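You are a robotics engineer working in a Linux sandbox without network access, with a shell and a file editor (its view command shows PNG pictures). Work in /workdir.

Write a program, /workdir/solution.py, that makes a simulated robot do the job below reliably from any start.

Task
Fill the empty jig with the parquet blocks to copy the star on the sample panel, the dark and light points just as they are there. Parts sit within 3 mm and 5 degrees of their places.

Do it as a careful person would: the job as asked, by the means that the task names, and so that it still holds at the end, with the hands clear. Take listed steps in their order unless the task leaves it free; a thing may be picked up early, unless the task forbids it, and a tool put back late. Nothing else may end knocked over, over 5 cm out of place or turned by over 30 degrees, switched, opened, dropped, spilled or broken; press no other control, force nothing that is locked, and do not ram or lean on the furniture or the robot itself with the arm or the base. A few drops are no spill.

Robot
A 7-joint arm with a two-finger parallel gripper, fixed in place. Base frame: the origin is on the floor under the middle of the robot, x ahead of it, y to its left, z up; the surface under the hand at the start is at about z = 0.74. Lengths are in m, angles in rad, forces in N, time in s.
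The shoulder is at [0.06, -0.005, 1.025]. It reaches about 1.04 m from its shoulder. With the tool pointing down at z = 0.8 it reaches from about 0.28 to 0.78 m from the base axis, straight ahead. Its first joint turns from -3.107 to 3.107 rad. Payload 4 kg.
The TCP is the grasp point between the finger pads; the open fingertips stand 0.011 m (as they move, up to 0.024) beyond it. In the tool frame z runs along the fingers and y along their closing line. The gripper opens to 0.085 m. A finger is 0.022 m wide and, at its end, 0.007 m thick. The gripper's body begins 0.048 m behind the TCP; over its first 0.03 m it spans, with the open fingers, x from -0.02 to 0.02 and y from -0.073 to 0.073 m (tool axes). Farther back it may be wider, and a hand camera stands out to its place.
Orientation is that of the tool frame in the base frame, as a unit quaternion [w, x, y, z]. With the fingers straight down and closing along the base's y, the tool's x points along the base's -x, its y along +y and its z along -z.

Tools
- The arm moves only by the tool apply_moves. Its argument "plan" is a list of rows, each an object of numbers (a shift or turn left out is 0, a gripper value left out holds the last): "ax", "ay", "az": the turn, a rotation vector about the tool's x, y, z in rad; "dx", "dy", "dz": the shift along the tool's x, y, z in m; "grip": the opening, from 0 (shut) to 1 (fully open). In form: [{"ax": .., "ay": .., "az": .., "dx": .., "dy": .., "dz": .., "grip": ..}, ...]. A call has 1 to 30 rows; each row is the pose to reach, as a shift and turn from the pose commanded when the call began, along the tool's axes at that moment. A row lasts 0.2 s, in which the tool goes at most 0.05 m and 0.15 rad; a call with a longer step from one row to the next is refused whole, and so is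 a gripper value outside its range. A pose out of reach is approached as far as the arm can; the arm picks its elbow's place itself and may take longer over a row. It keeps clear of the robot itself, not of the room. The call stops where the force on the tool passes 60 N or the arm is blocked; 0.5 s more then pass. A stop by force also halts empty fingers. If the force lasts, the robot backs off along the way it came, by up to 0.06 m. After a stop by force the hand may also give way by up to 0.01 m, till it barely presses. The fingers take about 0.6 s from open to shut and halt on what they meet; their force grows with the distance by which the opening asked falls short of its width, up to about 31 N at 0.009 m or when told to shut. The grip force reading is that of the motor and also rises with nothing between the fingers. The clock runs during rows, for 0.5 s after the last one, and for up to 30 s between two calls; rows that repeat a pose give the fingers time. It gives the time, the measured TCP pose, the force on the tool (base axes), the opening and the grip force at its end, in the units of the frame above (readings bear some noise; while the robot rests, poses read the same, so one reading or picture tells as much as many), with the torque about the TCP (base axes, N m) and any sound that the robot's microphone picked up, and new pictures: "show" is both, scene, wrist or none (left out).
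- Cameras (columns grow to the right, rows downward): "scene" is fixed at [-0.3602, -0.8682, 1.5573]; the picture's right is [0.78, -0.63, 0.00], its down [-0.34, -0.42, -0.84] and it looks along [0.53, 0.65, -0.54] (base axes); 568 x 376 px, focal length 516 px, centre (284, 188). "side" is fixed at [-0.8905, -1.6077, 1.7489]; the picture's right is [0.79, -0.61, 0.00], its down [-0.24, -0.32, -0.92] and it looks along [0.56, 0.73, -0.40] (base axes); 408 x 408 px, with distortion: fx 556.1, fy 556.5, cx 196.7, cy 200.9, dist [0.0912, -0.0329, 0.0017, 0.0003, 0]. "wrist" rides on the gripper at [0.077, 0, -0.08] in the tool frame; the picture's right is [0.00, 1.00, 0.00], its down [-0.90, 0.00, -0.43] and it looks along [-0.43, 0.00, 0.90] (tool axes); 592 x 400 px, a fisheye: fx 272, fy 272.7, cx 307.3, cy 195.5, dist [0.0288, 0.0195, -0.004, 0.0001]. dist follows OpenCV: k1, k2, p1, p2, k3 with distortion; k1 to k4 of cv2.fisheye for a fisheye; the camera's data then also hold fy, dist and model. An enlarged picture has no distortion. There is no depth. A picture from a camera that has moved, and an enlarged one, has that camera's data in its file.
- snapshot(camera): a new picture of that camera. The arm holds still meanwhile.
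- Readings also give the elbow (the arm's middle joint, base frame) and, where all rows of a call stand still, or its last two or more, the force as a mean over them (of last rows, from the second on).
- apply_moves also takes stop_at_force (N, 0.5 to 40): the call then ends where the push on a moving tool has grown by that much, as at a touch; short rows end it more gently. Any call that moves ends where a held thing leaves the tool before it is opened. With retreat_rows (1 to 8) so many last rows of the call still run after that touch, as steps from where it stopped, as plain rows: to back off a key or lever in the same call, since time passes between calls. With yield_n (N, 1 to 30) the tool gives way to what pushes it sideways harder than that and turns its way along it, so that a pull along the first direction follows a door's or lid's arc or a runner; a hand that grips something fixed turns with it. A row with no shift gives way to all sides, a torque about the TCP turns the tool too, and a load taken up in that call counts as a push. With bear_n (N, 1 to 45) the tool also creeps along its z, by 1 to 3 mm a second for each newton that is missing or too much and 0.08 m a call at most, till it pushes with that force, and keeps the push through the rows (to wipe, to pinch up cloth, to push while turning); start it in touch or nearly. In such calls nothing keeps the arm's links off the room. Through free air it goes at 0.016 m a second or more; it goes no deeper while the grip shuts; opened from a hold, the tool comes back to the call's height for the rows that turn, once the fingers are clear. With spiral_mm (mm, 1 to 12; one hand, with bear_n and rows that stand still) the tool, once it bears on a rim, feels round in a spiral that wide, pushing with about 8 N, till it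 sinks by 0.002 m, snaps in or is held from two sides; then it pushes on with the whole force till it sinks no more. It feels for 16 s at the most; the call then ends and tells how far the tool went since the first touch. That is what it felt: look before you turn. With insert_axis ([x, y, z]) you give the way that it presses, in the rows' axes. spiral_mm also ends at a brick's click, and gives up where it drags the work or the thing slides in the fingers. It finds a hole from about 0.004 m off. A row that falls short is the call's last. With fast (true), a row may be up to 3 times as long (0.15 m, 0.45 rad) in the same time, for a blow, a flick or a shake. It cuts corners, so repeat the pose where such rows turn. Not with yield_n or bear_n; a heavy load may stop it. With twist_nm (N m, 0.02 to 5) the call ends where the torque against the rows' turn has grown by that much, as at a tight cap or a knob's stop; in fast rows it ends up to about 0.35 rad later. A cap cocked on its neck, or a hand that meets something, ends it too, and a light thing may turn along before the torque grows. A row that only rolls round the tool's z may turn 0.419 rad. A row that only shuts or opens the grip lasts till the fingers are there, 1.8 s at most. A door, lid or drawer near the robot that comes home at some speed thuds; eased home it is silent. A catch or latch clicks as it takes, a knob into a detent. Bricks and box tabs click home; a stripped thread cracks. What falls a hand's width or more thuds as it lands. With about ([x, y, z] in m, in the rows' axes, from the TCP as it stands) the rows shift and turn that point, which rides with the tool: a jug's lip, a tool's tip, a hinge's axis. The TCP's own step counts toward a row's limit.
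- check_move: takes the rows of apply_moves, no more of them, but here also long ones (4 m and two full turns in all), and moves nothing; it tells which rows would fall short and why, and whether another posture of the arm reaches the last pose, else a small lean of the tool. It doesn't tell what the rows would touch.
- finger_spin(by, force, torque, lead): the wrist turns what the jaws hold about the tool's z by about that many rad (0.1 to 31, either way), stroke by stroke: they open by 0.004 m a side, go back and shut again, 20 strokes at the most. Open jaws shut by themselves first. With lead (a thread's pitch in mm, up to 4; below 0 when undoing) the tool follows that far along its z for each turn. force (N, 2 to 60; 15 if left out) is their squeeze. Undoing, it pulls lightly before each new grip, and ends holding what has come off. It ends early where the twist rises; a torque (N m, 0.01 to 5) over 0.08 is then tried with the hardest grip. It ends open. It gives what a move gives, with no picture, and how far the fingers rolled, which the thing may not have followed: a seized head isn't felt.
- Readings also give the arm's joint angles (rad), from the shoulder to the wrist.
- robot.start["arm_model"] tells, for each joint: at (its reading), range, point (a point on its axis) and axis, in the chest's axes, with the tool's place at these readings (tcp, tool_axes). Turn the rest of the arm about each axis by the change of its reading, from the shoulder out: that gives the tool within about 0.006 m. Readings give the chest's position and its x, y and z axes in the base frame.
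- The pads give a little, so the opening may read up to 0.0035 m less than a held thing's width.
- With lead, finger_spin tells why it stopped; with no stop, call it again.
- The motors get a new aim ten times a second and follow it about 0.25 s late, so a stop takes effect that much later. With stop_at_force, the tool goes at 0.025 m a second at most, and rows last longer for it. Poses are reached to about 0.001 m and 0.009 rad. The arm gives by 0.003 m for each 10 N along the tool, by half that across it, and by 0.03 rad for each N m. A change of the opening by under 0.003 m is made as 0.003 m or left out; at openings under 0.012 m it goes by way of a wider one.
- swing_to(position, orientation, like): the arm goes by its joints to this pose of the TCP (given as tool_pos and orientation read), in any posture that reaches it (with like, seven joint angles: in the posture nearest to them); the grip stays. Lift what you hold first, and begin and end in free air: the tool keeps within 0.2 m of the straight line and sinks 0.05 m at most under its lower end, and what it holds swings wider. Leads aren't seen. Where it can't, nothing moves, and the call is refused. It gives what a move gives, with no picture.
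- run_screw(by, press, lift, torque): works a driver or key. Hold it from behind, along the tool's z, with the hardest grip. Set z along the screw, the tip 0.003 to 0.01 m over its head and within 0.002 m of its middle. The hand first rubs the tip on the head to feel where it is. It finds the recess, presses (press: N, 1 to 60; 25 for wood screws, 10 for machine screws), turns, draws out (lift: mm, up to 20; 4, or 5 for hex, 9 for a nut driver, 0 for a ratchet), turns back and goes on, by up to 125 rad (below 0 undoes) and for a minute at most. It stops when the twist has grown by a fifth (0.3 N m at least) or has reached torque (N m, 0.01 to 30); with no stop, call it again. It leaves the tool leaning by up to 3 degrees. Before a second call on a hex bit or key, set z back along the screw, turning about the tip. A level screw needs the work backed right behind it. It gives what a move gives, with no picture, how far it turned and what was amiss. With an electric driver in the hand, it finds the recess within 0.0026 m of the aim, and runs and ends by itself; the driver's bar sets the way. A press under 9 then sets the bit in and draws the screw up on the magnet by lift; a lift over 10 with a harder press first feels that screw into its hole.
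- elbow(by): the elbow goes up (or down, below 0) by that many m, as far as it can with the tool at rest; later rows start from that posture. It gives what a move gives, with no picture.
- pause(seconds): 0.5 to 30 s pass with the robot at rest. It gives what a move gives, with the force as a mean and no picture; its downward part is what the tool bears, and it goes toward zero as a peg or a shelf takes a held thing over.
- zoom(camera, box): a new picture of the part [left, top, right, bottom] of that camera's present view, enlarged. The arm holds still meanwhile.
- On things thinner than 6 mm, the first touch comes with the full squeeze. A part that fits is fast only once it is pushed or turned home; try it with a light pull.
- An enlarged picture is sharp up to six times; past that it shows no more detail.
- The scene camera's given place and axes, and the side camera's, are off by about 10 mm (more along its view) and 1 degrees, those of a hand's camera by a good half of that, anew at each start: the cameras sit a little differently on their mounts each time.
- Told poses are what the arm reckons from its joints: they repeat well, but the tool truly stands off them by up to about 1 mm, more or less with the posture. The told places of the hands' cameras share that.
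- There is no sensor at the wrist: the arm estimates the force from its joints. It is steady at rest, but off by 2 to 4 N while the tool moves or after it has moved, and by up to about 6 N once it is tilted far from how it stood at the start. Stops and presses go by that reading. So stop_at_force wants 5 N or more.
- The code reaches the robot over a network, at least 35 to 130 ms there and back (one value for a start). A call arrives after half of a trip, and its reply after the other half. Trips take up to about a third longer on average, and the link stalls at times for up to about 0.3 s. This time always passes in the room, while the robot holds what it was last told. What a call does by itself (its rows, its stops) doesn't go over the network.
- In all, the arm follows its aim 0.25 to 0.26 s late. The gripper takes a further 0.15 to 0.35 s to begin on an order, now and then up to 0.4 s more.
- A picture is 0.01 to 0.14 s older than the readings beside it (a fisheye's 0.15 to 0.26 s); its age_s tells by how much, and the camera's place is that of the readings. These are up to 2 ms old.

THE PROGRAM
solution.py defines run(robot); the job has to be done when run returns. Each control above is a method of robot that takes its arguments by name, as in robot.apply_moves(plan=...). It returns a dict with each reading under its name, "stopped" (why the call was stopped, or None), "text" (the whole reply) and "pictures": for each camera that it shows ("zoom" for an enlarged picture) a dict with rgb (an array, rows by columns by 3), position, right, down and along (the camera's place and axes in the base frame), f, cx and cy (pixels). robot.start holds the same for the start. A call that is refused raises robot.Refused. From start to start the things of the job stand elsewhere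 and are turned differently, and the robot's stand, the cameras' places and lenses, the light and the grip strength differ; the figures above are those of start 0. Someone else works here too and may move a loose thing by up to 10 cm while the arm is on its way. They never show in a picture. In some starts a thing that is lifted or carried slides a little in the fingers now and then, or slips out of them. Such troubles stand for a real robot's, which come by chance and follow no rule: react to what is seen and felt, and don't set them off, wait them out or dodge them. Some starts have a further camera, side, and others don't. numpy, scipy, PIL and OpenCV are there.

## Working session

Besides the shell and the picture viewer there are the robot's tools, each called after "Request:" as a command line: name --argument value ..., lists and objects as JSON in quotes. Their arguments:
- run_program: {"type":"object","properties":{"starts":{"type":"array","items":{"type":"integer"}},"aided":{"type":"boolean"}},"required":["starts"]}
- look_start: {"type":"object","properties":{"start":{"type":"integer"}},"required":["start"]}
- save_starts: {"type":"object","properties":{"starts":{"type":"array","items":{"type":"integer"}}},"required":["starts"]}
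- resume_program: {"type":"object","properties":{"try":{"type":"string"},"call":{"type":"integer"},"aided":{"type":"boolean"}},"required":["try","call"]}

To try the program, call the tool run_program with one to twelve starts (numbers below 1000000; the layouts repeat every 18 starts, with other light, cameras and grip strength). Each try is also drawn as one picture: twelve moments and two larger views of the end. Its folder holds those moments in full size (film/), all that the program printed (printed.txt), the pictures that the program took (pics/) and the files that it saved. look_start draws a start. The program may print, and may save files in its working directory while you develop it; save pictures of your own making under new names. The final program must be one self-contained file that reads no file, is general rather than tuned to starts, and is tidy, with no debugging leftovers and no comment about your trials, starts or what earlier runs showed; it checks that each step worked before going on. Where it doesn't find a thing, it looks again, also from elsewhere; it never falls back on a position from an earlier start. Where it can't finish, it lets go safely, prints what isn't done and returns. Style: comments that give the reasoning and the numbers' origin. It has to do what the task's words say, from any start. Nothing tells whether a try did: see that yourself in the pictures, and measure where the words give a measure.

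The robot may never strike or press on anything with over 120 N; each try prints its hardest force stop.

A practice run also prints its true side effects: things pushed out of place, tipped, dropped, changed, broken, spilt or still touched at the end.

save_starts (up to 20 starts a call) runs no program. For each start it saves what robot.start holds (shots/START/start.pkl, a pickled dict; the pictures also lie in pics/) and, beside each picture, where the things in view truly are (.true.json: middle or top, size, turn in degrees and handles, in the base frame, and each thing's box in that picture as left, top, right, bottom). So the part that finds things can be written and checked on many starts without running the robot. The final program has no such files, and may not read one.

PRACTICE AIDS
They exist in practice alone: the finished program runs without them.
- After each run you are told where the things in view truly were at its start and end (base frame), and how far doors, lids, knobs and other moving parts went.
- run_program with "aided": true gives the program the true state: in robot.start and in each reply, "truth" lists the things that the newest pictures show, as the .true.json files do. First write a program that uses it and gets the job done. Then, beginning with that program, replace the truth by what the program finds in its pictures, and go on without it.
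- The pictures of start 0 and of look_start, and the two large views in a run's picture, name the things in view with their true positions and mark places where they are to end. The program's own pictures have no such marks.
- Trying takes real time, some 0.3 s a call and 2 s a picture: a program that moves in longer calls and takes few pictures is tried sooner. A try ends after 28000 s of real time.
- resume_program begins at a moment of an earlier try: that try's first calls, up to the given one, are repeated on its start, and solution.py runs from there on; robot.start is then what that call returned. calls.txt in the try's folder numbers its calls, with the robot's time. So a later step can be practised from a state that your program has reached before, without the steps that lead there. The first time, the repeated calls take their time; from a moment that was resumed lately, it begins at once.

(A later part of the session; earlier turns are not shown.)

```bash
cd /workdir && cat src/30_view.py src/40_find.py
```

```text
# ---------------------------------------------------------------- pictures

class View:
    """A picture with its camera."""

    def __init__(self, picture):
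        axes = np.array([picture["right"], picture["down"], picture["along"]], float).T
        self.told = Pose(picture["position"], Rotation.from_matrix(axes).as_matrix())
        self.pose = self.told  # where the camera truly is, as far as that is known
        self.tool, self.hand = None, []  # for the hand camera: the tool's pose, and what hides the view
        self.rgb = cv2.GaussianBlur(picture["rgb"].astype(np.float32), (0, 0), 0.6)
        self.size = np.array(self.rgb.shape[1::-1])
        self.f = np.array([picture["f"], picture.get("fy", picture["f"])], float)
        # The told centre counts from the picture's corner, arrays from the first pixel's middle.
        self.centre = np.array([picture["cx"], picture["cy"]], float) - 0.5
        self.model = picture.get("model") if picture.get("dist") is not None else None
        self.dist = picture.get("dist")

    def project(self, points, pose=None):
        """Pixel coordinates of base-frame points; far off the picture if behind the lens."""
        pose = pose or self.pose
        local = (np.asarray(points) - pose.p) @ pose.R
        radius = np.maximum(np.hypot(local[..., 0], local[..., 1]), 1e-9)
        angle = np.arctan2(radius, local[..., 2])
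        if self.model == "fisheye":
            square = angle ** 2
            k = self.dist
            reach = angle * (1 + square * (k[0] + square * (k[1] + square * (k[2] + square * k[3]))))
            limit = 1.08  # the lens's image circle ends a little farther out
        else:
            reach, limit = np.tan(np.minimum(angle, 1.4)), 1.4
            if self.model:
                reach, limit = reach * (1 + reach ** 2 * (self.dist[0] + reach ** 2 * self.dist[1])), 0.8
        reach = np.where(angle < limit, reach, 50.0)
        return local[..., :2] * (reach / radius)[..., None] * self.f + self.centre

    def sees(self, points, screens=(), border=2):
        """Which points are in the picture, hidden neither by the hand nor by the screens."""
        pixels = self.project(points)
        seen = ((pixels >= border) & (pixels <= self.size - 1 - border)).all(-1)
        for prism, pose in self.hand + list(screens):
            into = pose.inverse()
            seen[seen] = ~prism.hides(into(self.pose.p), into(points[seen]))
        return seen

    def sample(self, pixels, image=None):
        """Colours at a rows-by-columns array of pixel coordinates."""
        pixels = pixels.astype(np.float32)
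        return cv2.remap(self.rgb if image is None else image, pixels[..., 0], pixels[..., 1],
                         cv2.INTER_LINEAR, borderMode=cv2.BORDER_REPLICATE)

    def colour_at(self, points):
        return np.median(self.sample(self.project(points)[None])[0], axis=0)

    def pixel_size(self, point):
        return np.linalg.norm(point - self.pose.p) / self.f[0]


class EdgeScan:
    """The picture's contrast across the edges of a model, at many points along them."""

    STEP = 0.25  # pixels between samples across an edge

    def __init__(self, view, pose, edges, reach, screens=(), spacing=0.0015, trim=0.003):
        points, directions, numbers = points_along(edges, spacing, trim)
        seen = view.sees(pose(points), screens, border=4)
        self.view, self.share_seen = view, seen.mean()
        self.points, directions, self.numbers = points[seen], directions[seen], numbers[seen]
        if not len(self.points):
            return
        self.pixels = view.project(pose(self.points))
        along = view.project(pose(self.points + 1e-3 * directions)) - self.pixels
        self.across = np.c_[along[:, 1], -along[:, 0]] / np.linalg.norm(along, axis=1)[:, None]
        half = int((reach / view.pixel_size(pose.p) + 3) / self.STEP)
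        self.offsets = np.arange(-half, half + 1) * self.STEP
        colours = view.sample(self.pixels[:, None] + self.offsets[None, :, None] * self.across[:, None])
        # Averaging along each edge subdues grain; the root makes dark wood count like light wood.
        for number in np.unique(self.numbers):
            mine = self.numbers == number
            colours[mine] = gaussian_filter1d(colours[mine], 1.0, axis=0, mode="nearest")
        slope = gaussian_filter1d(colours, 0.6 / self.STEP, axis=1, order=1, mode="nearest") / self.STEP
        self.slope = np.linalg.norm(slope, axis=2)
        self.strength = self.slope / np.sqrt(colours.mean(2) + 10)

    def shifts(self, pose, camera=None):
        """How far, in pixels across the edges, the points move if the model stands at pose."""
        return ((self.view.project(pose(self.points), camera) - self.pixels) * self.across).sum(1)

    def gradient(self, pose):
        return np.stack([self.shifts(pose.nudged(1e-4 * unit)) - self.shifts(pose) for unit in np.eye(6)], 1) / 1e-4

    def score(self, shifts, blur):
        """Mean edge evidence (0 to 1) for each row of shifts."""
        evidence = self.strength ** 2 / (self.strength ** 2 + 0.5 ** 2)
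        evidence = gaussian_filter1d(evidence, blur / self.STEP, axis=1, mode="nearest")
        index = np.rint((shifts - self.offsets[0]) / self.STEP).astype(int).clip(0, len(self.offsets) - 1)
        return evidence[np.arange(len(self.points)), index].mean(-1)

    def peaks(self, shifts, window):
        """For each point the offset of the clearest edge near its shift, and a weight for it."""
        slope = self.slope
        is_peak = np.zeros(slope.shape, bool)
        is_peak[:, 1:-1] = (slope[:, 1:-1] >= slope[:, :-2]) & (slope[:, 1:-1] > slope[:, 2:])
        away = (self.offsets - shifts[:, None]) / window
        merit = is_peak * np.minimum(self.strength, 1.5) * np.exp(-away ** 2) * (np.abs(away) < 1.5)
        rows, best = np.arange(len(slope)), merit.argmax(1).clip(1, len(self.offsets) - 2)
        before, at, after = (slope[rows, best + k] for k in (-1, 0, 1))
        between = 0.5 * (before - after) / np.minimum(before - 2 * at + after, -1e-6)
        strength = self.strength[rows, best] * (merit[rows, best] > 0)
        return self.offsets[best] + self.STEP * between.clip(-1, 1), np.clip((strength - 0.15) / 0.5, 0, 1)


def fit_edges(view, edges_of, prior, spread, screens=(), spacing=0.0015):
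    """Pose of a model whose edges lie best on the picture's edges.

    edges_of(eye, pixel) lists the model's edges seen from an eye in its own frame. The pose is
    sought within `spread` (six numbers, along and about the model's own axes; 0 is fixed)
    of the prior. Gives the pose and the share of the model's edges that was found.
    """
    spread = np.array(spread, float)
    pixel = view.pixel_size(prior.p)
    edges = edges_of(prior.inverse()(view.pose.p), pixel)
    if not edges:
        return prior, 0.0
    extent = max(np.linalg.norm(end) for edge in edges for end in edge)
    reach = np.linalg.norm(spread[:3]) + extent * np.linalg.norm(spread[3:])
    scan = EdgeScan(view, prior, edges, reach, screens, spacing)
    if len(scan.points) < 12:
        return prior, 0.0

    # Coarse search over all edges at once, so that one wrong edge cannot capture the fit.
    gradient = scan.gradient(prior)
    random = np.random.default_rng(0)
    best = np.zeros((1, 6))
    for scale in (1.0, 0.4, 0.2, 0.1):
        steps = np.repeat(best, 2400 // len(best), 0)
        steps = (steps + scale * spread * random.uniform(-1, 1, steps.shape)).clip(-spread, spread)
        steps = np.vstack([best, steps])
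        blur = max(0.5, 0.15 * scale * np.abs(gradient * spread).sum(1).mean())
        away = ((steps / np.maximum(spread, 1e-9)) ** 2).sum(1)
        merit = scan.score(steps @ gradient.T, blur) * (1 - 0.02 * away)
        best = steps[np.argsort(-merit)[:12]]
    pose = prior.nudged(best[0])

    # Least squares on the edges found. Neighbouring points err together, so each counts
    # as good to a pixel only, against a prior that is good to half the spread.
    free = spread > 0
    stiffness = (2 / spread[free]) ** 2
    for window in (2.5, 1.5):
        scan = EdgeScan(view, pose, edges, 3 * pixel, screens, spacing)
        if len(scan.points) < 12:
            return prior, 0.0
        found, trust = scan.peaks(np.zeros(len(scan.points)), window)
        gradient = scan.gradient(pose)[:, free]
        for _ in range(5):
            miss = found - scan.shifts(pose)
            weight = trust / (1 + (miss / (0.4 * window)) ** 2)
            step = np.zeros(6)
            step[free] = np.linalg.solve(gradient.T @ (gradient * weight[:, None]) + np.diag(stiffness),
                                         gradient.T @ (weight * miss) - stiffness * prior.step_to(pose)[free])
            pose = pose.nudged(step)
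    on_edge = np.abs(found - scan.shifts(pose)) < max(1.0, 0.0003 / pixel)  # edges are rounded by 0.3 mm
    return pose, float(np.mean((trust > 0.1) & on_edge))


# ---------------------------------------------------------------- finding things

class Grid:
    """A square grid in plan; rows run along its y, columns along its x."""

    def __init__(self, centre, half, cell, yaw=0.0):
        self.frame, self.cell = Pose.flat(centre[0], centre[1], 0, yaw), cell
        self.middle = int(half / cell)
        axis = np.arange(-self.middle, self.middle + 1) * cell
        x, y = np.meshgrid(axis, axis)
        self.ground = self.frame(np.dstack([x, y, np.zeros_like(x)]))

    def at(self, z):
        return self.ground + UP * z

    def cell_of(self, points):
        """Column and row of points."""
        return (points[..., :2] - self.frame.p[:2]) @ self.frame.R[:2, :2] / self.cell + self.middle


def warmth(rgb):
    """Red against blue: high on wood, whatever its brightness."""
    return np.log((rgb[..., 0] + 6) / (rgb[..., 2] + 6))


def lightness(rgb):
    return np.log(rgb.mean(-1) + 6)


def ramp(value, low, high):
    return np.clip((value - low) / (high - low), 0, 1)


def find_jig(view, near, reach):
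    """A score and the rough pose of the jig: a square ring of wood round a bare floor."""
    cell, best = 0.004, (0.0, None)
    wood = (warmth(view.rgb) + 0.3 * lightness(view.rgb)).astype(np.float32)
    ring = int(round((INNER + OUTER) / 2 / cell))
    for yaw in np.radians(np.arange(0, 90, 5)):
        points = Grid(near, reach + 2 * OUTER, cell, yaw).at(FRAME_Z)
        seen = view.sees(points).astype(np.float32)
        image = view.sample(view.project(points), wood)
        total = []
        for axis, size in ((0, (2 * ring - 8, 3)), (1, (3, 2 * ring - 8))):
            share = cv2.blur(seen, size)
            bar = cv2.blur(image * seen, size) / np.maximum(share, 1e-3)
            ridge = (bar - np.maximum(np.roll(bar, 5, axis), np.roll(bar, -5, axis))).clip(0, 0.4)
            ridge *= np.minimum(np.roll(share, 5, axis), np.roll(share, -5, axis)) > 0.3
            total += [np.roll(ridge, way * ring, axis) for way in (1, -1)]
        score = np.sort(total, 0)[:3].mean(0)  # the best side is left out: single bars abound
        index = np.unravel_index(score.argmax(), score.shape)
        if score[index] > best[0]:
            best = (float(score[index]), Pose.flat(*points[index], yaw))
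    return best


def jig_edges(eye, pixel):
    rim = np.c_[rectangle(-INNER, INNER, -INNER, INNER), np.zeros(4)]
    inside = [edge for a, b in zip(rim, np.roll(rim, 1, 0))
              for edge in wall_edges(a, b, FRAME_Z - FLOOR_Z, eye, pixel)]
    return JIG_BOX.edges_seen(eye, pixel) + inside


def calibrate(views, guesses, spread, screens=()):
    """The hand camera's mount and the jig's pose that agree best with the jig's edges in all views."""
    sightings = []
    for view, guess in zip(views, guesses):
        pose, quality = fit_edges(view, jig_edges, guess, spread, screens, 0.003)
        if quality > 0.6:
            pixel = view.pixel_size(pose.p)
            scan = EdgeScan(view, pose, jig_edges(pose.inverse()(view.pose.p), pixel), 3 * pixel, screens, 0.003)
            sightings.append((scan, *scan.peaks(np.zeros(len(scan.points)), 1.5)))
    if len(sightings) < 3:
        raise Trouble("the jig could not be measured")

    def unpack(x):
        return Pose().nudged(x[:6]), Pose.flat(*x[6:8], FRAME_Z, x[8]), x[9:].reshape(-1, 3)

    def misses(x):
        # The mount is told to about 6 mm and 0.012 rad, the arm's place at each view to 0.5 mm.
        mount, jig, slips = unpack(x)
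        pixels = [np.sqrt(trust) * (scan.shifts(jig, (scan.view.told @ mount).shifted(slip)) - found)
                  for (scan, found, trust), slip in zip(sightings, slips)]
        return np.r_[np.concatenate(pixels), x[:3] / 0.006, x[3:6] / 0.012, x[9:] / 0.0005]

    first = np.r_[np.zeros(6), guesses[0].p[:2], guesses[0].yaw, np.zeros(3 * len(sightings))]
    mount, jig, _ = unpack(least_squares(misses, first, loss="soft_l1", x_scale=0.001).x)
    for view in views:
        view.pose = view.told @ mount
    return mount, jig


def star_edges(eye, pixel):
    """The seams round the sample's points, which are laid without gaps."""
    top = SHAPES["dark"].prism.top * SIDE * np.sin(EIGHTH) / DIAMOND
    return [(pose(a), pose(b)) for _, pose in PATTERN[8:]
            for a, b in zip(top, np.roll(top, -1, 0)) if np.linalg.norm(b - a) > 0.01]


def find_easel(view, near):
    """Pose of the sample's easel and the fit's quality: a star of pale and dark wood in oak."""
    grid = Grid(near, 0.5, 0.006)
    spots = PANEL(np.array([pose([along, 0, 0]) for kind, pose in PATTERN
                            for along in ((-0.02, 0.02) if kind == "dark" else (0.0,))]))
    colours = [view.sample(view.project(grid.at(BENCH_Z + spot[2]))) for spot in spots]
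    layers = np.array([(warmth(rgb), lightness(rgb)) for rgb in colours])
    guesses = []
    for yaw in np.radians(np.arange(0, 360, 6)):
        shifts = np.rint(spots @ turn(UP * yaw).T / grid.cell).astype(int)
        warm, light = np.stack([np.roll(layer, (-y, -x), (1, 2)) for layer, (x, y, _) in zip(layers, shifts)], 1)
        oak = warm[:8].mean(0) - warm[:8].std(0) - warm[8:].mean(0)
        inner, outer = light[8::2], light[9::2]
        score = np.minimum(oak, (inner + outer).std(0) / 2 - np.abs(inner - outer).mean(0))
        index = np.unravel_index(score.argmax(), score.shape)
        guesses.append((score[index], Pose.flat(*grid.at(BENCH_Z)[index], yaw)))
    fits = [fit_edges(view, star_edges, guess @ PANEL, (0.012, 0.012, 0.012, 0.1, 0.02, 0.06), spacing=0.003)
            for score, guess in sorted(guesses, key=lambda guess: -guess[0])[:3] if score > 0.15]
    panel, quality = max(fits, key=lambda fit: fit[1], default=(PANEL, 0.0))
    easel = panel @ PANEL.inverse()
    return Pose.flat(*easel.p[:2], BENCH_Z, easel.yaw), quality


def read_points(view, panel):
    """The kinds of the star's eight points, or None unless four are plainly darker than the rest."""
    spots = [(panel @ pose)(SHAPES["dark"].prism.top * 0.4) for _, pose in PATTERN[8:]]
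    if not view.sees(np.vstack(spots)).all():
        return None
    light = np.array([lightness(view.colour_at(points)) for points in spots])
    darker, lighter = np.sort(light)[3:5]
    return ["dark" if value <= darker else "light" for value in light] if lighter - darker > 0.3 else None


def find_bench(views, jig):
    """For each of the jig's four sides: how far off the dark mat ends, and the warmth beyond."""
    grid = Grid(jig.p, 0.7, 0.004, jig.yaw)
    points, sums = grid.at(BENCH_Z), 0.0
    for view in views:
        rgb = view.sample(view.project(points))
        usable = view.sees(points) & (warmth(rgb) < 0.2)  # wood does not mark the bench's end
        near = usable & (np.linalg.norm(points - jig.p, axis=2) < 0.25)
        if not near.any():
            continue
        # Nor do shadows or the robot's black stand, so nothing counts as darker than the mat.
        light = lightness(rgb).clip(np.percentile(lightness(rgb)[near], 40))
        light, warm, usable = (np.array([np.rot90(image, k) for k in range(4)])
                               for image in (light, warmth(rgb), usable))
        both = usable[..., 4:] & usable[..., :-4]
        rise = (light[..., 4:] - light[..., :-4]).clip(-0.1, 0.3)
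        sums = sums + np.array([(value * both).sum(1) for value in (rise, warm[..., 4:], 1.0)])
    reach = (np.arange(sums.shape[2]) + 2 - grid.middle) * grid.cell
    rise = gaussian_filter1d(sums[0] / (sums[2] + 60), 1.0, axis=1) * (reach > OUTER + 0.03)
    if rise.max(1).min() < 0.05:
        raise Trouble("the bench's edges could not be made out")
    # Of several strong edges, the nearest is the bench's.
    ends = ((rise > 0.6 * rise.max(1, keepdims=True)) & (rise >= np.roll(rise, -1, 1))).argmax(1)
    return [(reach[end], warm[end:end + 12].sum() / count[end:end + 12].sum())
            for end, warm, count in zip(ends, sums[1], sums[2])]


class Block:
    def __init__(self, kind, pose):
        self.kind, self.pose, self.shape = kind, pose, SHAPES[kind]

    @property
    def solid(self):
        return self.shape.prism, self.pose

    @property
    def corners(self):
        return self.pose(self.shape.prism.corners)

    @property
    def middle(self):
        return self.pose((0, 0, -THICKNESS / 2))

    @property
    def on_bench(self):
        """Whether it lies flat on the bench itself."""
        return self.corners[:, 2].max() < BENCH_Z + THICKNESS + 0.002

    @property
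    def on_edge(self):
        """Whether it stands too steeply to be grasped and laid flat."""
        return self.pose.tilt > 1.0


def footprints(views, grid, screens):
    """How surely a piece of wood as thick as a block lies on each cell of the bench.

    A block's image, cast on the planes of its top and of its foot, overlaps just in its footprint.
    """
    planes = [grid.at(BENCH_Z + THICKNESS - 0.001), grid.at(BENCH_Z + 0.001)]
    total = count = np.zeros(grid.ground.shape[:2])
    for view in views:
        seen = view.sees(planes[0], screens) & view.sees(planes[1])
        if not seen.any():
            continue
        pixels = [view.project(plane) for plane in planes]
        warm, light = warmth(view.rgb), lightness(view.rgb)
        light[warm < -0.2] = np.percentile(view.sample(pixels[1], light)[seen], 30)  # blue is no wood
        ground = view.sample(pixels[1], light)
        ground[~seen] = np.median(ground[seen])
        coarse = cv2.resize(ground, None, fx=grid.cell / 0.015, fy=grid.cell / 0.015, interpolation=cv2.INTER_AREA)
        mat = cv2.resize(median_filter(coarse, 9), ground.shape[::-1])
        # Oak and walnut are warmer than the grey mat (by 0.22 at least), and their blurred edge
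        # lies at half their warmth. Maple may bleach out, but is lighter by 0.6 at least.
        warm /= np.maximum(0.55 * cv2.dilate(warm, np.ones((7, 7))), 0.16)
        wood = [np.maximum(ramp(view.sample(at, warm), 0.7, 1.3), ramp(view.sample(at, light) - mat, 0.35, 0.55))
                for at in pixels]
        weight = seen / np.linalg.norm(planes[0] - view.pose.p, axis=2) ** 6  # near views count most
        total, count = total + weight * np.minimum(*wood), count + weight
    return ((total + 0.004) / (count + 0.01)).astype(np.float32)


def outline_matches(image, grid, kind):
    """(score, block) wherever the kind's outline is filled with wood and a band round it is not."""
    shape = SHAPES[kind]
    stencil = Grid((0, 0), shape.radius + 0.008, grid.cell).at(-THICKNESS / 2)
    best, best_yaw = np.full(image.shape, -1, np.float32), np.zeros(image.shape)
    for yaw in np.arange(0, shape.period - 0.01, np.pi / 24):
        outside = shape.prism.distance(stencil @ turn(UP * yaw))
        inside, band = outside < -0.001, (outside > 0.001) & (outside < 0.007)
        score = cv2.filter2D(image, -1, (inside / inside.sum() - band / band.sum()).astype(np.float32))
        best_yaw[score > best] = yaw
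        best = np.maximum(best, score)
    peaks = np.argwhere((best > 0.45) & (best == cv2.dilate(best, np.ones((7, 7)))))
    tops = grid.at(BENCH_Z + THICKNESS)
    return [(best[i, j], Block(kind, Pose.flat(*tops[i, j], grid.frame.yaw + best_yaw[i, j]))) for i, j in peaks]


def kind_by_colour(view, block):
    """The kind that a block's outline and the colour of its top make it, or None if they clash.

    Hues hold under any exposure: green exceeds blue by 0.33 or more (in logs) on oak and by
    under 0.3 on the others; red exceeds green by 0.2 or more on walnut, under 0.13 on maple.
    """
    red, green, blue = np.log(view.colour_at(block.pose(block.shape.prism.top * 0.4)) + 6)
    if block.kind in ("square", "triangle"):
        return block.kind if green - blue > 0.25 else None
    if green - blue > 0.42:
        return None
    return "dark" if red - green > 0.165 + 0.2 * (green - np.log(150)) else "light"


def trace_top(view, block):
    """The pose of a level block among others and the share of its outline that was found.

    Its neighbours' edges run close beside its own, so the first edge from within is taken.
    """
    edges, pose = block.shape.edges_seen(UP, 1.0), block.pose
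    for reach in (0.005, 0.0015):
        scan = EdgeScan(view, pose, edges, reach, trim=0.009)
        if len(scan.points) < 12:
            return pose, 0.0
        slope = scan.slope
        is_edge = (slope[:, 1:-1] >= slope[:, :-2]) & (slope[:, 1:-1] > slope[:, 2:]) & (scan.strength[:, 1:-1] > 0.7)
        hit = is_edge.any(1)
        found, gradient = scan.offsets[-2 - is_edge[hit, ::-1].argmax(1)], scan.gradient(pose)[hit][:, [0, 1, 5]]
        pixel, x = view.pixel_size(pose.p), np.zeros(3)
        for scatter in (1.5, 0.3):  # mm
            x = least_squares(lambda x: np.r_[(gradient @ x - found) * pixel * 1e3, x / (0.01, 0.01, 0.2)], x,
                              loss="cauchy", f_scale=scatter, x_scale=(1e-3, 1e-3, 0.03)).x
        pose = pose @ Pose.flat(x[0], x[1], 0, x[2])
    return pose, float((np.abs(gradient @ x - found) * pixel < 0.0006).sum() / len(hit))


def find_blocks(views, grid, screens, plausible):
    """The blocks that lie flat on the bench within the grid, best first."""
    image, found = footprints(views, grid, screens), []
    for score, block in [match for kind in ("square", "triangle", "dark") for match in outline_matches(image, grid, kind)]:
        witnesses = [view for view in views if view.sees(block.corners, screens).mean() > 0.7]
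        if not witnesses or not plausible(block):
            continue
        view = min(witnesses, key=lambda view: view.pixel_size(block.pose.p))
        block.pose, quality = fit_edges(view, block.shape.edges_seen, block.pose,
                                        (0.005, 0.005, 0, 0, 0, 0.13), screens)
        block.kind = kind_by_colour(view, block)
        if block.kind and quality > 0.5:
            # A triangle also fits into the corner of a larger block, so it yields to a close rival.
            found.append((score + quality - 0.1 * (block.kind == "triangle"), block))
    blocks = []
    for merit, block in sorted(found, key=lambda match: -match[0]):
        if merit > 1.2 and all(np.linalg.norm(block.pose.p - other.pose.p) > 0.032 for other in blocks):
            blocks.append(block)
    return blocks
```

```bash
cd /workdir && cat src/45_stray.py src/50_arm.py src/60_room.py
```

```text
# ---------------------------------------------------------------- finding a fallen block

class Overlay:
    """A picture cast on a level plane, where straight edges are straight, with what it shows of a block."""

    WAYS = 8  # edge directions told apart

    def __init__(self, view, grid, kind, known):
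        self.eye, self.grid = view.pose.p, grid
        plane = grid.at(FRAME_Z)
        rgb, seen = view.sample(view.project(plane)), view.sees(plane)
        # On the root of the brightness, wood grain slopes by under 0.1 a millimetre and edges by more.
        root, unit = np.sqrt(rgb + 10), 1000 * 0.001 / (8 * grid.cell)
        slopes = [cv2.Sobel(root, cv2.CV_32F, *order) * unit for order in ((1, 0), (0, 1))]
        edges = (cv2.Canny(*(slope.astype(np.int16) for slope in slopes), 80, 160, L2gradient=True) > 0) & seen
        normal = np.angle(((slopes[0] + 1j * slopes[1]) ** 2).sum(2)) / 2
        explained = np.zeros(edges.shape, np.uint8)
        for prism, pose in known:
            for edge in prism.edges_seen(pose.inverse()(self.eye), 1e-6):
                cv2.polylines(explained, [np.rint(self.cast(pose(edge))).astype(np.int32)], False, 1, 4)

        def distances(mask):
            along = [mask & (np.abs(wrap(normal - k * np.pi / self.WAYS, np.pi)) < 0.35) for k in range(self.WAYS)]
            return np.array([cv2.distanceTransform(np.uint8(~edge), cv2.DIST_L2, 3) for edge in along]) * grid.cell

        self.to_new, self.to_any, self.seen = distances(edges & (explained == 0)), distances(edges), seen
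        red, green, blue = np.moveaxis(np.log(rgb + 6), -1, 0)
        oak, walnut = ramp(green - blue, 0.25, 0.38), ramp(red - green - 0.2 * (green - np.log(150)), 0.13, 0.2)
        wood = np.maximum(ramp(red - blue, 0.08, 0.18), ramp(green, np.log(225), np.log(245)))
        match = {"dark": walnut * ramp(green - blue, 0.5, 0.4), "light": wood * (1 - walnut)}.get(kind, oak)
        self.match = np.where(seen, match, 0.5)

    def cast(self, points):
        """Column and row at which points show."""
        scale = (self.eye[2] - FRAME_Z) / (self.eye[2] - points[..., 2:])
        return self.grid.cell_of(self.eye[:2] + (points[..., :2] - self.eye[:2]) * scale)

    def evidence(self, blur):
        """By direction: 1 on an edge that nothing known explains, less on others, 0 far from any."""
        new, any_edge = (1 / (1 + (distance / blur) ** 2) for distance in (self.to_new, self.to_any))
        return np.where(self.seen, np.maximum(new, 0.5 * any_edge), 0.35)


def look_up(image, cells, *layer):
    column, row = np.moveaxis(np.rint(cells).astype(np.int32).clip(0, image.shape[-1] - 1), -1, 0)
    return image[(*layer, row, column)]


def find_stray(views, kind, near, reach, known):
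    """A block lying anyhow near a point, among the known solids, and how well it fits (0 to 1).

    Random resting poses are scored by how their edges and colour agree with all views; the
    best are varied and thinned out, with the edges looked at ever more sharply.
    """
    prism, random = SHAPES[kind].prism, np.random.default_rng(0)
    grid = Grid(near, reach + 0.07, 0.0007)
    overlays = [Overlay(view, grid, kind, known) for view in views]
    corners, edges, count = prism.corners + UP * THICKNESS / 2, prism.edges, len(prism.top)
    offsets = prism.offsets + prism.normals[:, 2] * THICKNESS / 2
    shares = np.linspace(0.12, 0.88, 5)[:, None]

    def score(places, axes, maps):
        """The evidence gathered, and its mean."""
        points = places[:, None] + corners @ axes.transpose(0, 2, 1)
        gain = length = colour = 0.0
        for overlay, evidence in zip(overlays, maps):
            facing = np.einsum("nj,njk->nk", overlay.eye - places, axes) @ prism.normals.T > offsets
            cast = overlay.cast(points).astype(np.float32)
            start, way = cast[:, edges[:, 0]], cast[:, edges[:, 1]] - cast[:, edges[:, 0]]
            direction = np.rint(np.arctan2(way[..., 0], -way[..., 1]) / np.pi * Overlay.WAYS).astype(int) % Overlay.WAYS
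            found = look_up(evidence, start[:, :, None] + shares * way[:, :, None], direction[..., None]).mean(2)
            weight = np.linalg.norm(way, axis=2) * (facing[:, edges[:, 2]] | facing[:, edges[:, 3]])
            gain, length = gain + (weight * found).sum(1), length + weight.sum(1)
            colour += look_up(overlay.match, 0.4 * cast.mean(1, keepdims=True) + 0.6 * cast[:, :count]).mean(1) / len(overlays)
        return 0.7 * gain / length + 0.3 * colour

    ground = np.full(grid.ground.shape[:2], BENCH_Z, np.float32)
    for solid, pose in sorted(known, key=lambda thing: thing[1](thing[0].corners)[:, 2].max()):
        points = pose(solid.corners)
        cv2.fillConvexPoly(ground, cv2.convexHull(np.rint(grid.cell_of(points)).astype(np.int32)), points[:, 2].max())
    ground = cv2.erode(ground, np.ones((5, 5)))
    skin = np.vstack([np.linspace(corners[a], corners[b], 6) for a, b in edges[:, :2]] + [corners * (0.5, 0.5, 1)])

    # Poses start where the wood's colour shows: lying flat, leaning, or standing on a side.
    total = 30000
    odds = np.min([cv2.blur(overlay.match, (15, 15)) for overlay in overlays], 0).clip(0.05, 1) ** 2
    odds *= np.linalg.norm((grid.ground - near)[..., :2], axis=2) < reach
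    places = grid.ground.reshape(-1, 3)[random.choice(odds.size, total, p=odds.ravel() / odds.sum())]
    tilt = random.uniform(-0.5, 1.0, total).clip(0)
    hinge = random.uniform(0, 2 * np.pi, total)
    lean = tilt[:, None] * np.c_[np.cos(hinge), np.sin(hinge), np.zeros(total)]
    lean[:total // 6] = np.cross(prism.normals[random.choice(prism.walls, total // 6)], -UP) * np.pi / 2
    axes = turn(np.outer(random.uniform(0, 2 * np.pi, total), UP)) @ turn(lean)
    points = places[:, None] + skin @ axes.transpose(0, 2, 1)
    places[:, 2] = (look_up(ground, grid.cell_of(points)) - points[..., 2]).max(1)
    merit = score(places, axes, [overlay.evidence(0.004) for overlay in overlays])

    for keep, blur in ((400, 0.004), (300, 0.003), (150, 0.0025), (80, 0.002), (40, 0.0015), (20, 0.001), (8, 0.001), (3, 0.001)):
        best, maps = np.argsort(-merit)[:keep], [overlay.evidence(blur) for overlay in overlays]
        places, axes, brood = places[best], axes[best], 3000 // keep
        for _ in range(3):
            steps = random.normal(0, blur, (keep, brood, 6)) * random.random((keep, brood, 1))
            steps[:, 0] = 0
            tried = (places[:, None] + steps[..., :3]).reshape(-1, 3)
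            turned = turn(steps[..., 3:].reshape(-1, 3) / 0.025) @ np.repeat(axes, brood, 0)
            merit = score(tried, turned, maps)
            best = merit.reshape(keep, brood).argmax(1) + brood * np.arange(keep)
            places, axes, merit = tried[best], turned[best], merit[best]
    best = merit.argmax()
    return Block(kind, Pose(places[best], axes[best]) @ Pose(UP * THICKNESS / 2)), float(merit[best])


# ---------------------------------------------------------------- the arm

class Arm:
    """Moves the tool between stances and takes the hand camera's pictures."""

    def __init__(self, robot):
        self.robot = robot
        start = robot.start
        model = start["arm_model"]
        shoulder, elbow, wrist = (np.array(model["point"][i]) for i in (1, 3, 5))
        self.shoulder = np.array(start["chest position"]) + np.r_[model["point"][0][:2], shoulder[2]]
        self.upper, self.fore = np.linalg.norm(elbow - shoulder), np.linalg.norm(wrist - elbow)
        self.hand = np.linalg.norm(model["tcp"] - wrist)
        self.read(start)
        self.aim = self.pose  # the pose last commanded, from which rows count
        self.lately = self.pose  # where the tool was one row before it came to rest
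        self.mount = Pose()  # the hand camera's true pose in its told one
        self.balance = np.ones(3)  # gains that take out its colour cast
        self.lens = View(start["pictures"]["wrist"])
        self.camera = self.pose.inverse() @ self.lens.told

    def read(self, reply):
        w, x, y, z = reply["orientation"]
        self.pose = Pose(reply["tool_pos"], Rotation.from_quat([x, y, z, w]).as_matrix())
        self.width, self.joints = reply["width"], reply["joint angles"]
        self.elbow, self.force = np.array(reply["elbow"]), np.array(reply["force"])
        self.stopped = reply["stopped"]

    def call(self, control, **arguments):
        try:
            return getattr(self.robot, control)(**arguments)
        except self.robot.Refused as refusal:
            raise Trouble(f"{control} was refused: {refusal}") from refusal

    def bearing(self, point):
        return np.arctan2(point[1] - self.shoulder[1], point[0] - self.shoulder[0])

    def stance_for(self, pose):
        """The stance of a tool pose, with the last joint within half a turn of its middle."""
        return stance_of(pose, self.bearing(pose.p - self.hand * pose.R[:, 2]))

    @property
    def stance(self):
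        wrist = self.pose.p - self.hand * self.pose.R[:, 2]
        return stance_of(self.aim, self.bearing(wrist) + self.joints[6])

    def posture(self, stances):
        """Elbow, wrist and whether the joints allow it, for each stance, with the elbow on top."""
        stances, axes = np.atleast_2d(stances), stance_axes(stances)
        fingers = axes[:, :, 2]
        wrist = stances[:, :3] - self.hand * fingers
        span = np.linalg.norm(wrist - self.shoulder, axis=1, keepdims=True)
        out = (wrist - self.shoulder) / span
        across = np.cross(UP, out)
        across /= np.linalg.norm(across, axis=1, keepdims=True)
        cosine = ((self.upper ** 2 + span ** 2 - self.fore ** 2) / (2 * self.upper * span)).clip(-1, 1)
        elbow = self.shoulder + self.upper * (cosine * out + np.sqrt(1 - cosine ** 2) * np.cross(out, across))
        forearm = (wrist - elbow) / self.fore
        bend = np.arctan2((np.cross(forearm, fingers) * across).sum(1), (forearm * fingers).sum(1))
        roll = np.arctan2((forearm * axes[:, :, 1]).sum(1), (forearm * axes[:, :, 0]).sum(1))
        # The joints' ranges less a reserve; a straight wrist is singular and is kept off too.
        allowed = ((span[:, 0] > 0.262) & (span[:, 0] < self.upper + self.fore - 0.02)
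                   & (bend > 0.15) & (bend < 1.9) & (np.abs(roll) < 2.85))
        return elbow, wrist, allowed

    def send(self, poses, width=None, **options):
        """One call, a row for each pose. True if it was not stopped."""
        rows = [dict(zip(("dx", "dy", "dz", "ax", "ay", "az"), map(float, self.aim.step_to(pose)))) for pose in poses]
        if width is not None:
            for row in rows:
                row["grip"] = float(np.clip(width / FULL_OPEN, 0, 1))
        self.read(self.call("apply_moves", plan=rows, **options))
        reached = np.argmin([np.linalg.norm(pose.p - self.pose.p) for pose in poses])
        self.lately = poses[reached - 1] if reached else self.aim
        # The commanded pose is not told, so it is reckoned; readings scatter half a millimetre
        # round it and only keep the reckoning from drifting, except after a stop.
        miss = poses[-1].step_to(self.pose)
        lost = self.stopped or np.linalg.norm(miss[:3]) > 0.002 or np.linalg.norm(miss[3:]) > 0.02
        self.aim = self.pose if lost else poses[-1].nudged(0.2 * miss)
        return not self.stopped

    def move(self, *stances, width=None, step=0.04, settle=0, **options):
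        """Straight lines through the stances, resting `settle` rows at the end. True if not stopped."""
        rows, start = [], self.stance
        for number, stance in enumerate(stances):
            # The arm lags its aim by a row and would cut corners, so it rests at them.
            rows += list(between(start, stance, step, 0.14)) + [stance] * (number < len(stances) - 1)
            start = stance
        rows += [start] * settle
        while rows:
            count = min(len(rows), 21)  # 21 rows turn less than half a turn
            if not self.send([pose_of(row) for row in rows[:count]], width, **options):
                return False
            rows = rows[count:]
        return True

    def grip(self, width):
        return self.send([self.aim], width)

    def settle(self, goal, point, tolerance, wall=np.zeros(3)):
        """Brings a point of the tool to where the goal stance has it in plan, as the readings tell.

        The joints come to rest up to half a millimetre off their aim, differently each time.
        No correction is made along `wall`, the normal of a wall that the load bears on.
        """
        for _ in range(6):
            miss = pose_of(goal)(point) - self.pose(point)
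            miss -= wall * (wall @ miss)
            twist = wrap(pose_of(goal).yaw - self.pose.yaw)
            if np.linalg.norm(miss * (1, 1, 0.3)) < tolerance and abs(twist) < 0.006:
                break
            if not self.move(self.stance + np.r_[0.7 * miss, 0.7 * twist, 0, 0]):
                return False
            tolerance *= 1.1
        return True

    def tidy_posture(self):
        """Puts the elbow on top, where `posture` expects it; it wanders as the hand turns."""
        stance = self.stance
        bearing = self.bearing(self.pose.p)
        if abs(self.joints[0] - bearing) > np.pi / 2 and self.joints[1] < 0 or abs(self.joints[4]) > 2.0:
            roll = float(np.clip(stance[3] - bearing, -2.2, 2.2))
            pose = pose_of(np.r_[stance[:2], max(stance[2], 1.05), bearing + roll, 0, 0])
            x, y, z, w = Rotation.from_matrix(pose.R).as_quat()
            self.read(self.call("swing_to", position=pose.p.tolist(), orientation=[w, x, y, z],
                                like=[float(bearing), 0.4, 0.0, 1.5, 0.0, 1.3, roll]))
            self.aim = self.pose
        elif np.linalg.norm(self.elbow - self.posture(stance)[0][0]) > 0.09:
            self.read(self.call("elbow", by=0.3))
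            self.aim = self.pose

    def view(self, picture):
        """A hand picture taken at rest. Its told place differs from the tool's readings by up
        to a millimetre; moves go by the readings, so the picture is made to go by them too."""
        view = View(picture)
        view.tool = Pose(self.pose.p, view.told.R @ self.camera.R.T)
        view.told = view.tool @ self.camera
        view.pose = view.told @ self.mount
        view.hand = [(box, view.tool) for box in hand_screens(self.width)]
        view.rgb *= self.balance
        return view

    def look(self, points=None):
        """The hand camera's whole picture, or an enlarged one round the points."""
        if points is None:
            return self.view(self.call("snapshot", camera="wrist")["pictures"]["wrist"])
        self.lens.pose = self.pose @ self.camera @ self.mount
        pixels = self.lens.project(points)
        # In less than a field of 90 mm, the blocks' rounded edges would only look blurred.
        least = max(50, 0.045 / self.lens.pixel_size(points.mean(0)))
        middle, half = (pixels.max(0) + pixels.min(0)) / 2, np.maximum(np.ptp(pixels, axis=0) / 2 + 8, least)
        low = np.clip(middle - half, (90, 0), self.lens.size - (150, 100))
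        high = np.clip(middle + half, low + 60, self.lens.size - (80, 0))
        box = [int(v) for v in (*low, *high)]
        return self.view(self.call("zoom", camera="wrist", box=box)["pictures"]["zoom"])

    def viewpoints(self, target, distance, yaw):
        """Stances that show the target from that far, upright ones near the yaw first."""
        bearing = self.bearing(target)
        turns = wrap(yaw - bearing + np.arange(16) * np.pi / 8)
        outward = np.cross(-UP, heading(bearing))[:2]
        stances = np.array([np.r_[0, 0, 0, bearing + angle, lean * outward]
                            for lean in np.arange(0, 0.9, 0.12) for angle in turns])
        # 0.2 rad inward of the fingers' direction is midway between them and the picture's top.
        offset = self.camera.p + distance * np.array([-np.sin(0.2), 0, np.cos(0.2)])
        stances[:, :3] = target - stance_axes(stances) @ offset
        cost = np.abs(wrap(stances[:, 3] - yaw)) + 2 * np.linalg.norm(stances[:, 4:], axis=1)
        return stances[np.argsort(cost)]


# ---------------------------------------------------------------- keeping clear

LIFT = 0.05  # from a grasp up to the travelling height: a held block then clears laid ones by 16 mm
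TRAVEL_GAP = 0.010  # kept round the hand on its ways


def slab(top):
    return Prism(rectangle(-3, 3, -3, 3), -1.0, top), Pose()


def gaps(points, radii, solids):
    """For each row of balls, the least gap to the solids, which are (prism, pose)."""
    least = np.ones(points.shape[:-1])
    for prism, pose in solids:
        least = np.minimum(least, prism.distance((points - pose.p) @ pose.R))
    return (least - radii).min(-1)


class Room:
    """What stands round the work, and ways for the arm between it."""

    def __init__(self, arm):
        self.arm = arm
        base = Prism([0.06 * heading(k * EIGHTH)[:2] for k in range(8)], -0.3, 0.06)
        self.tall = [(base, Pose(arm.shoulder))]  # the arm's own foot; later walls and easel
        self.low = []  # the jig and the bench
        self.cover = slab(0.98)  # over all that is not listed as tall; the easel is 0.97 high
        self.jig = self.bounds = self.easel = None
        self.proven = None  # the part of the bench that was seen to bear things

    def furnish(self, jig, sides):
        """Takes in the jig and, for each of its sides, the bench's end and the warmth beyond."""
        self.jig, self.bounds = jig, []
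        self.low = [slab(BENCH_Z)] + [(part, jig @ quarter) for part in (JIG_BATTEN, JIG_BRACKET) for quarter in QUARTERS]
        for quarter, (reach, warm) in zip(QUARTERS, sides):
            frame = jig @ quarter
            if frame.inverse()(self.arm.shoulder)[0] > reach:  # the open side, where the robot stands
                self.bounds.append(reach)
            elif warm < -0.03:  # a blue bench adjoins; its boxes and tins begin 0.1 m in
                self.bounds.append(reach + 0.08)
                self.tall.append((Prism(rectangle(reach + 0.10, 2, -2, 2), -0.1, 0.04), frame))
            else:  # a wall
                self.bounds.append(reach)
                self.tall.append((Prism(rectangle(reach - 0.003, 2, -2, 2), -1, 2), frame))

    def add_easel(self, easel):
        self.easel = (EASEL, easel @ EASEL_FRAME)
        self.tall.append(self.easel)
        self.cover = slab(LAID_Z)

    def inset(self, points):
        """How far points lie within the bench's edges."""
        x, y, _ = np.moveaxis(self.jig.inverse()(points), -1, 0)
        return np.min([bound - along for bound, along in zip(self.bounds, (x, y, -x, -y))], 0)

    def clearance(self, stances, width, solids, held=None):
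        """The least gap at each stance, or -1 where the joints do not allow it.

        The fingers are known to a millimetre; the rest of the arm gets a reserve on top.
        """
        stances = np.atleast_2d(stances)
        balls = [finger_balls(width), body_balls(width) + (0, 0, 0, 0.004)]
        if held:
            corners = held.corners
            rim = np.vstack([corners, (corners + np.roll(corners, 1, 0)) / 2])
            balls.append(np.c_[rim, np.zeros(len(rim))])
        balls = np.vstack(balls)
        points = stances[:, None, :3] + balls[:, :3] @ stance_axes(stances).transpose(0, 2, 1)
        elbow, wrist, allowed = self.arm.posture(stances)
        forearm = wrist[:, None] + np.linspace(0.2, 1, 5)[:, None] * (elbow - wrist)[:, None]
        least = np.minimum(gaps(points, balls[:, 3], self.tall + solids),
                           gaps(forearm, np.linspace(0.06, 0.10, 5), self.tall[1:]))
        return np.where(allowed, least, -1.0)

    def route(self, start, goal, width, held, solids):
        """Stances to pass on a free way to the goal, or None: a shortest path among random ones."""
        solids = [self.cover] + solids
        ends = self.clearance([start, goal], width, solids, held)
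        needed = min(TRAVEL_GAP, ends[1] - 0.001)

        def free(a, b):
            gap = self.clearance(between(a, b, 0.012, 0.08), width, solids, held)
            if a is start and ends[0] < needed:  # a tight start may be left, if not for a tighter spot
                return (gap >= np.minimum(np.maximum.accumulate(np.r_[ends[0], gap])[:-1] - 0.001, needed)).all()
            return gap.min() >= needed

        if free(start, goal):
            return [goal]
        random = np.random.default_rng(0)
        vias = start + random.uniform(-0.3, 1.3, (900, 6)).clip(0, 1) * (goal - start)
        vias[:150], vias[150:300] = start, goal
        vias[:, :2] += random.normal(0, 0.09, (900, 2))
        vias[:, 2] += random.exponential(0.05, 900) * (random.random(900) < 0.6)
        usable = self.clearance(vias, width, solids, held) > 1.5 * TRAVEL_GAP
        if held:  # should the block slip, it is to land on the bench
            usable &= self.inset(vias[:, :3]) > 0.05
        nodes = [start, goal] + list(random.permutation(vias[usable])[:250])
        steps = np.array(nodes)[:, None] - np.array(nodes)
        lengths = 0.04 + np.linalg.norm(steps * (1, 1, 3 if held else 1, 0.1, 0.2, 0.2), axis=2)
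        checked = set()
        for _ in range(600):
            before = dijkstra(lengths, indices=0, return_predecessors=True)[1]
            path = [1]
            while path[0] > 0:
                path.insert(0, before[path[0]])
            if path[0] < 0:
                break
            for a, b in zip(path, path[1:]):
                if (a, b) not in checked and not free(nodes[a], nodes[b]):
                    lengths[a, b] = np.inf
                    break
                checked.add((a, b))
            else:
                return [nodes[index] for index in path[1:]]
        return None


Grasp = namedtuple("Grasp", "cost stance width opening upright")


def reach_across(shape, centre, closing):
    """Twice the farthest that a block's outline lies from a grip's centre between the pads."""
    outline = shape.prism.outline
    rim = np.vstack([np.linspace(a, b, 30) for a, b in zip(outline, np.roll(outline, -1, 0))]) - centre
    return 2 * np.abs(rim[np.abs(rim @ (-closing[1], closing[0])) < 0.013] @ closing).max()


def side_holds(block, upright, leans=((0.0, 0.0),)):
    """(cost, fingertips' pose, width, span) of the ways to hold a block by its sides.

    Upright ones hold it by its top few millimetres, ready for the jig. The others sit askew or
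    lean (by a pitch and a roll), and serve to fetch a block that is out of reach or hemmed in.
    """
    shape = block.shape
    grips, skews = (shape.grips, [0.0]) if upright else (shape.grips + shape.spare_grips, np.arange(-2, 3) * 0.18)
    leans = [(pitch, roll, FINGERS_DOWN @ turn((roll, 0, 0)) @ turn((0, pitch, 0))) for pitch, roll in leans]
    for (angle, width, centre), side, skew in itertools.product(grips, (0, np.pi), skews):
        yawed = turn(UP * (angle - np.pi / 2 + side + skew))
        span = max(width, reach_across(shape, centre, yawed[:2, 1]))
        for pitch, roll, lean in leans:
            if upright:  # a diamond is let go with the fingertips above its neighbours, so it is held shallower
                depths = [0.0075 if block.kind in POINTS else 0.009]
            elif pitch or roll:  # no deeper than leaves the lowest finger corner 4 mm above the bench
                sinking = 0.011 * abs(np.sin(pitch)) + (span / 2 + 0.015) * abs(roll)
                depths = [min(0.009 + 0.02 * abs(roll), THICKNESS - 0.004 - sinking)]
            else:  # the fingers taper, so a shallow hold needs less room
                depths = [0.009, 0.006]
            axes = yawed @ lean
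            for rank, depth in enumerate(depths):
                tips = block.pose @ Pose(np.r_[centre + 0.006 * axes[:2, 2], -depth], axes)
                cost = abs(pitch) + 4 * abs(roll) + 2 * abs(skew) + 28 * np.hypot(*centre) + 0.4 * rank
                yield cost, tips, width, span + THICKNESS * abs(roll) / 2


def face_holds(block):
    """The same for holding a block that stands on edge by its two faces."""
    for side, pitch, short in itertools.product((1, -1), np.arange(-3, 4) * 0.2, (0.007, 0.011, 0.002)):
        closing = side * block.pose.R[:, 2]
        across = np.cross(UP, closing) / np.sin(block.pose.tilt)
        axes = np.c_[across, closing, np.cross(across, closing)] @ turn((0, pitch, 0))
        yield abs(pitch) + 60 * abs(short - 0.007), Pose(block.middle - short * axes[:, 2], axes), THICKNESS, THICKNESS + 0.002


def grasp_options(arm, block, upright):
    """Grasps that the joints allow, best first, each with the gap that it needs round the hand."""
    leans = [(0.0, 0.0)] if upright else itertools.product(np.arange(-6, 7) * 0.15, np.arange(-2, 3) * 0.1)
    holds = [] if block.on_edge else list(side_holds(block, upright, leans))
    if block.pose.tilt > 0.7 and not upright:
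        holds += face_holds(block)
    if not holds:
        return []
    stances = np.array([arm.stance_for(tips @ Pose(-UP * fingertip(width))) for _, tips, width, _ in holds])
    allowed = arm.posture(stances)[2] & arm.posture(raised(stances, LIFT))[2]
    turns = 0.05 * np.abs(stances[:, 3] - arm.stance[3])
    return sorted(((Grasp(cost + turning + extra, stance, width, min(FULL_OPEN, span + slack), upright), gap)
                   for (cost, _, width, span), stance, turning in itertools.compress(zip(holds, stances, turns), allowed)
                   for extra, slack, gap in ((0, 0.016, 0.004), (0.3, 0.010, 0.0025), (0.9, 0.006, 0.0015))),
                  key=lambda option: option[0].cost)


def free_grasps(room, block, upright, others):
    """The grasps for which the open hand finds room, best first."""
    near = [other.solid for other in others if np.linalg.norm(other.pose.p - block.pose.p) < 0.2]
    for grasp, gap in grasp_options(room.arm, block, upright):
        way = [raised(grasp.stance, by) for by in (0, 0.006, 0.012, 0.03)]
        if (room.clearance(way, grasp.opening, room.low + near + [block.solid]).min() > gap
                and room.clearance(raised(grasp.stance, LIFT), grasp.opening, [room.cover])[0] > 0.004):
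            yield grasp
```

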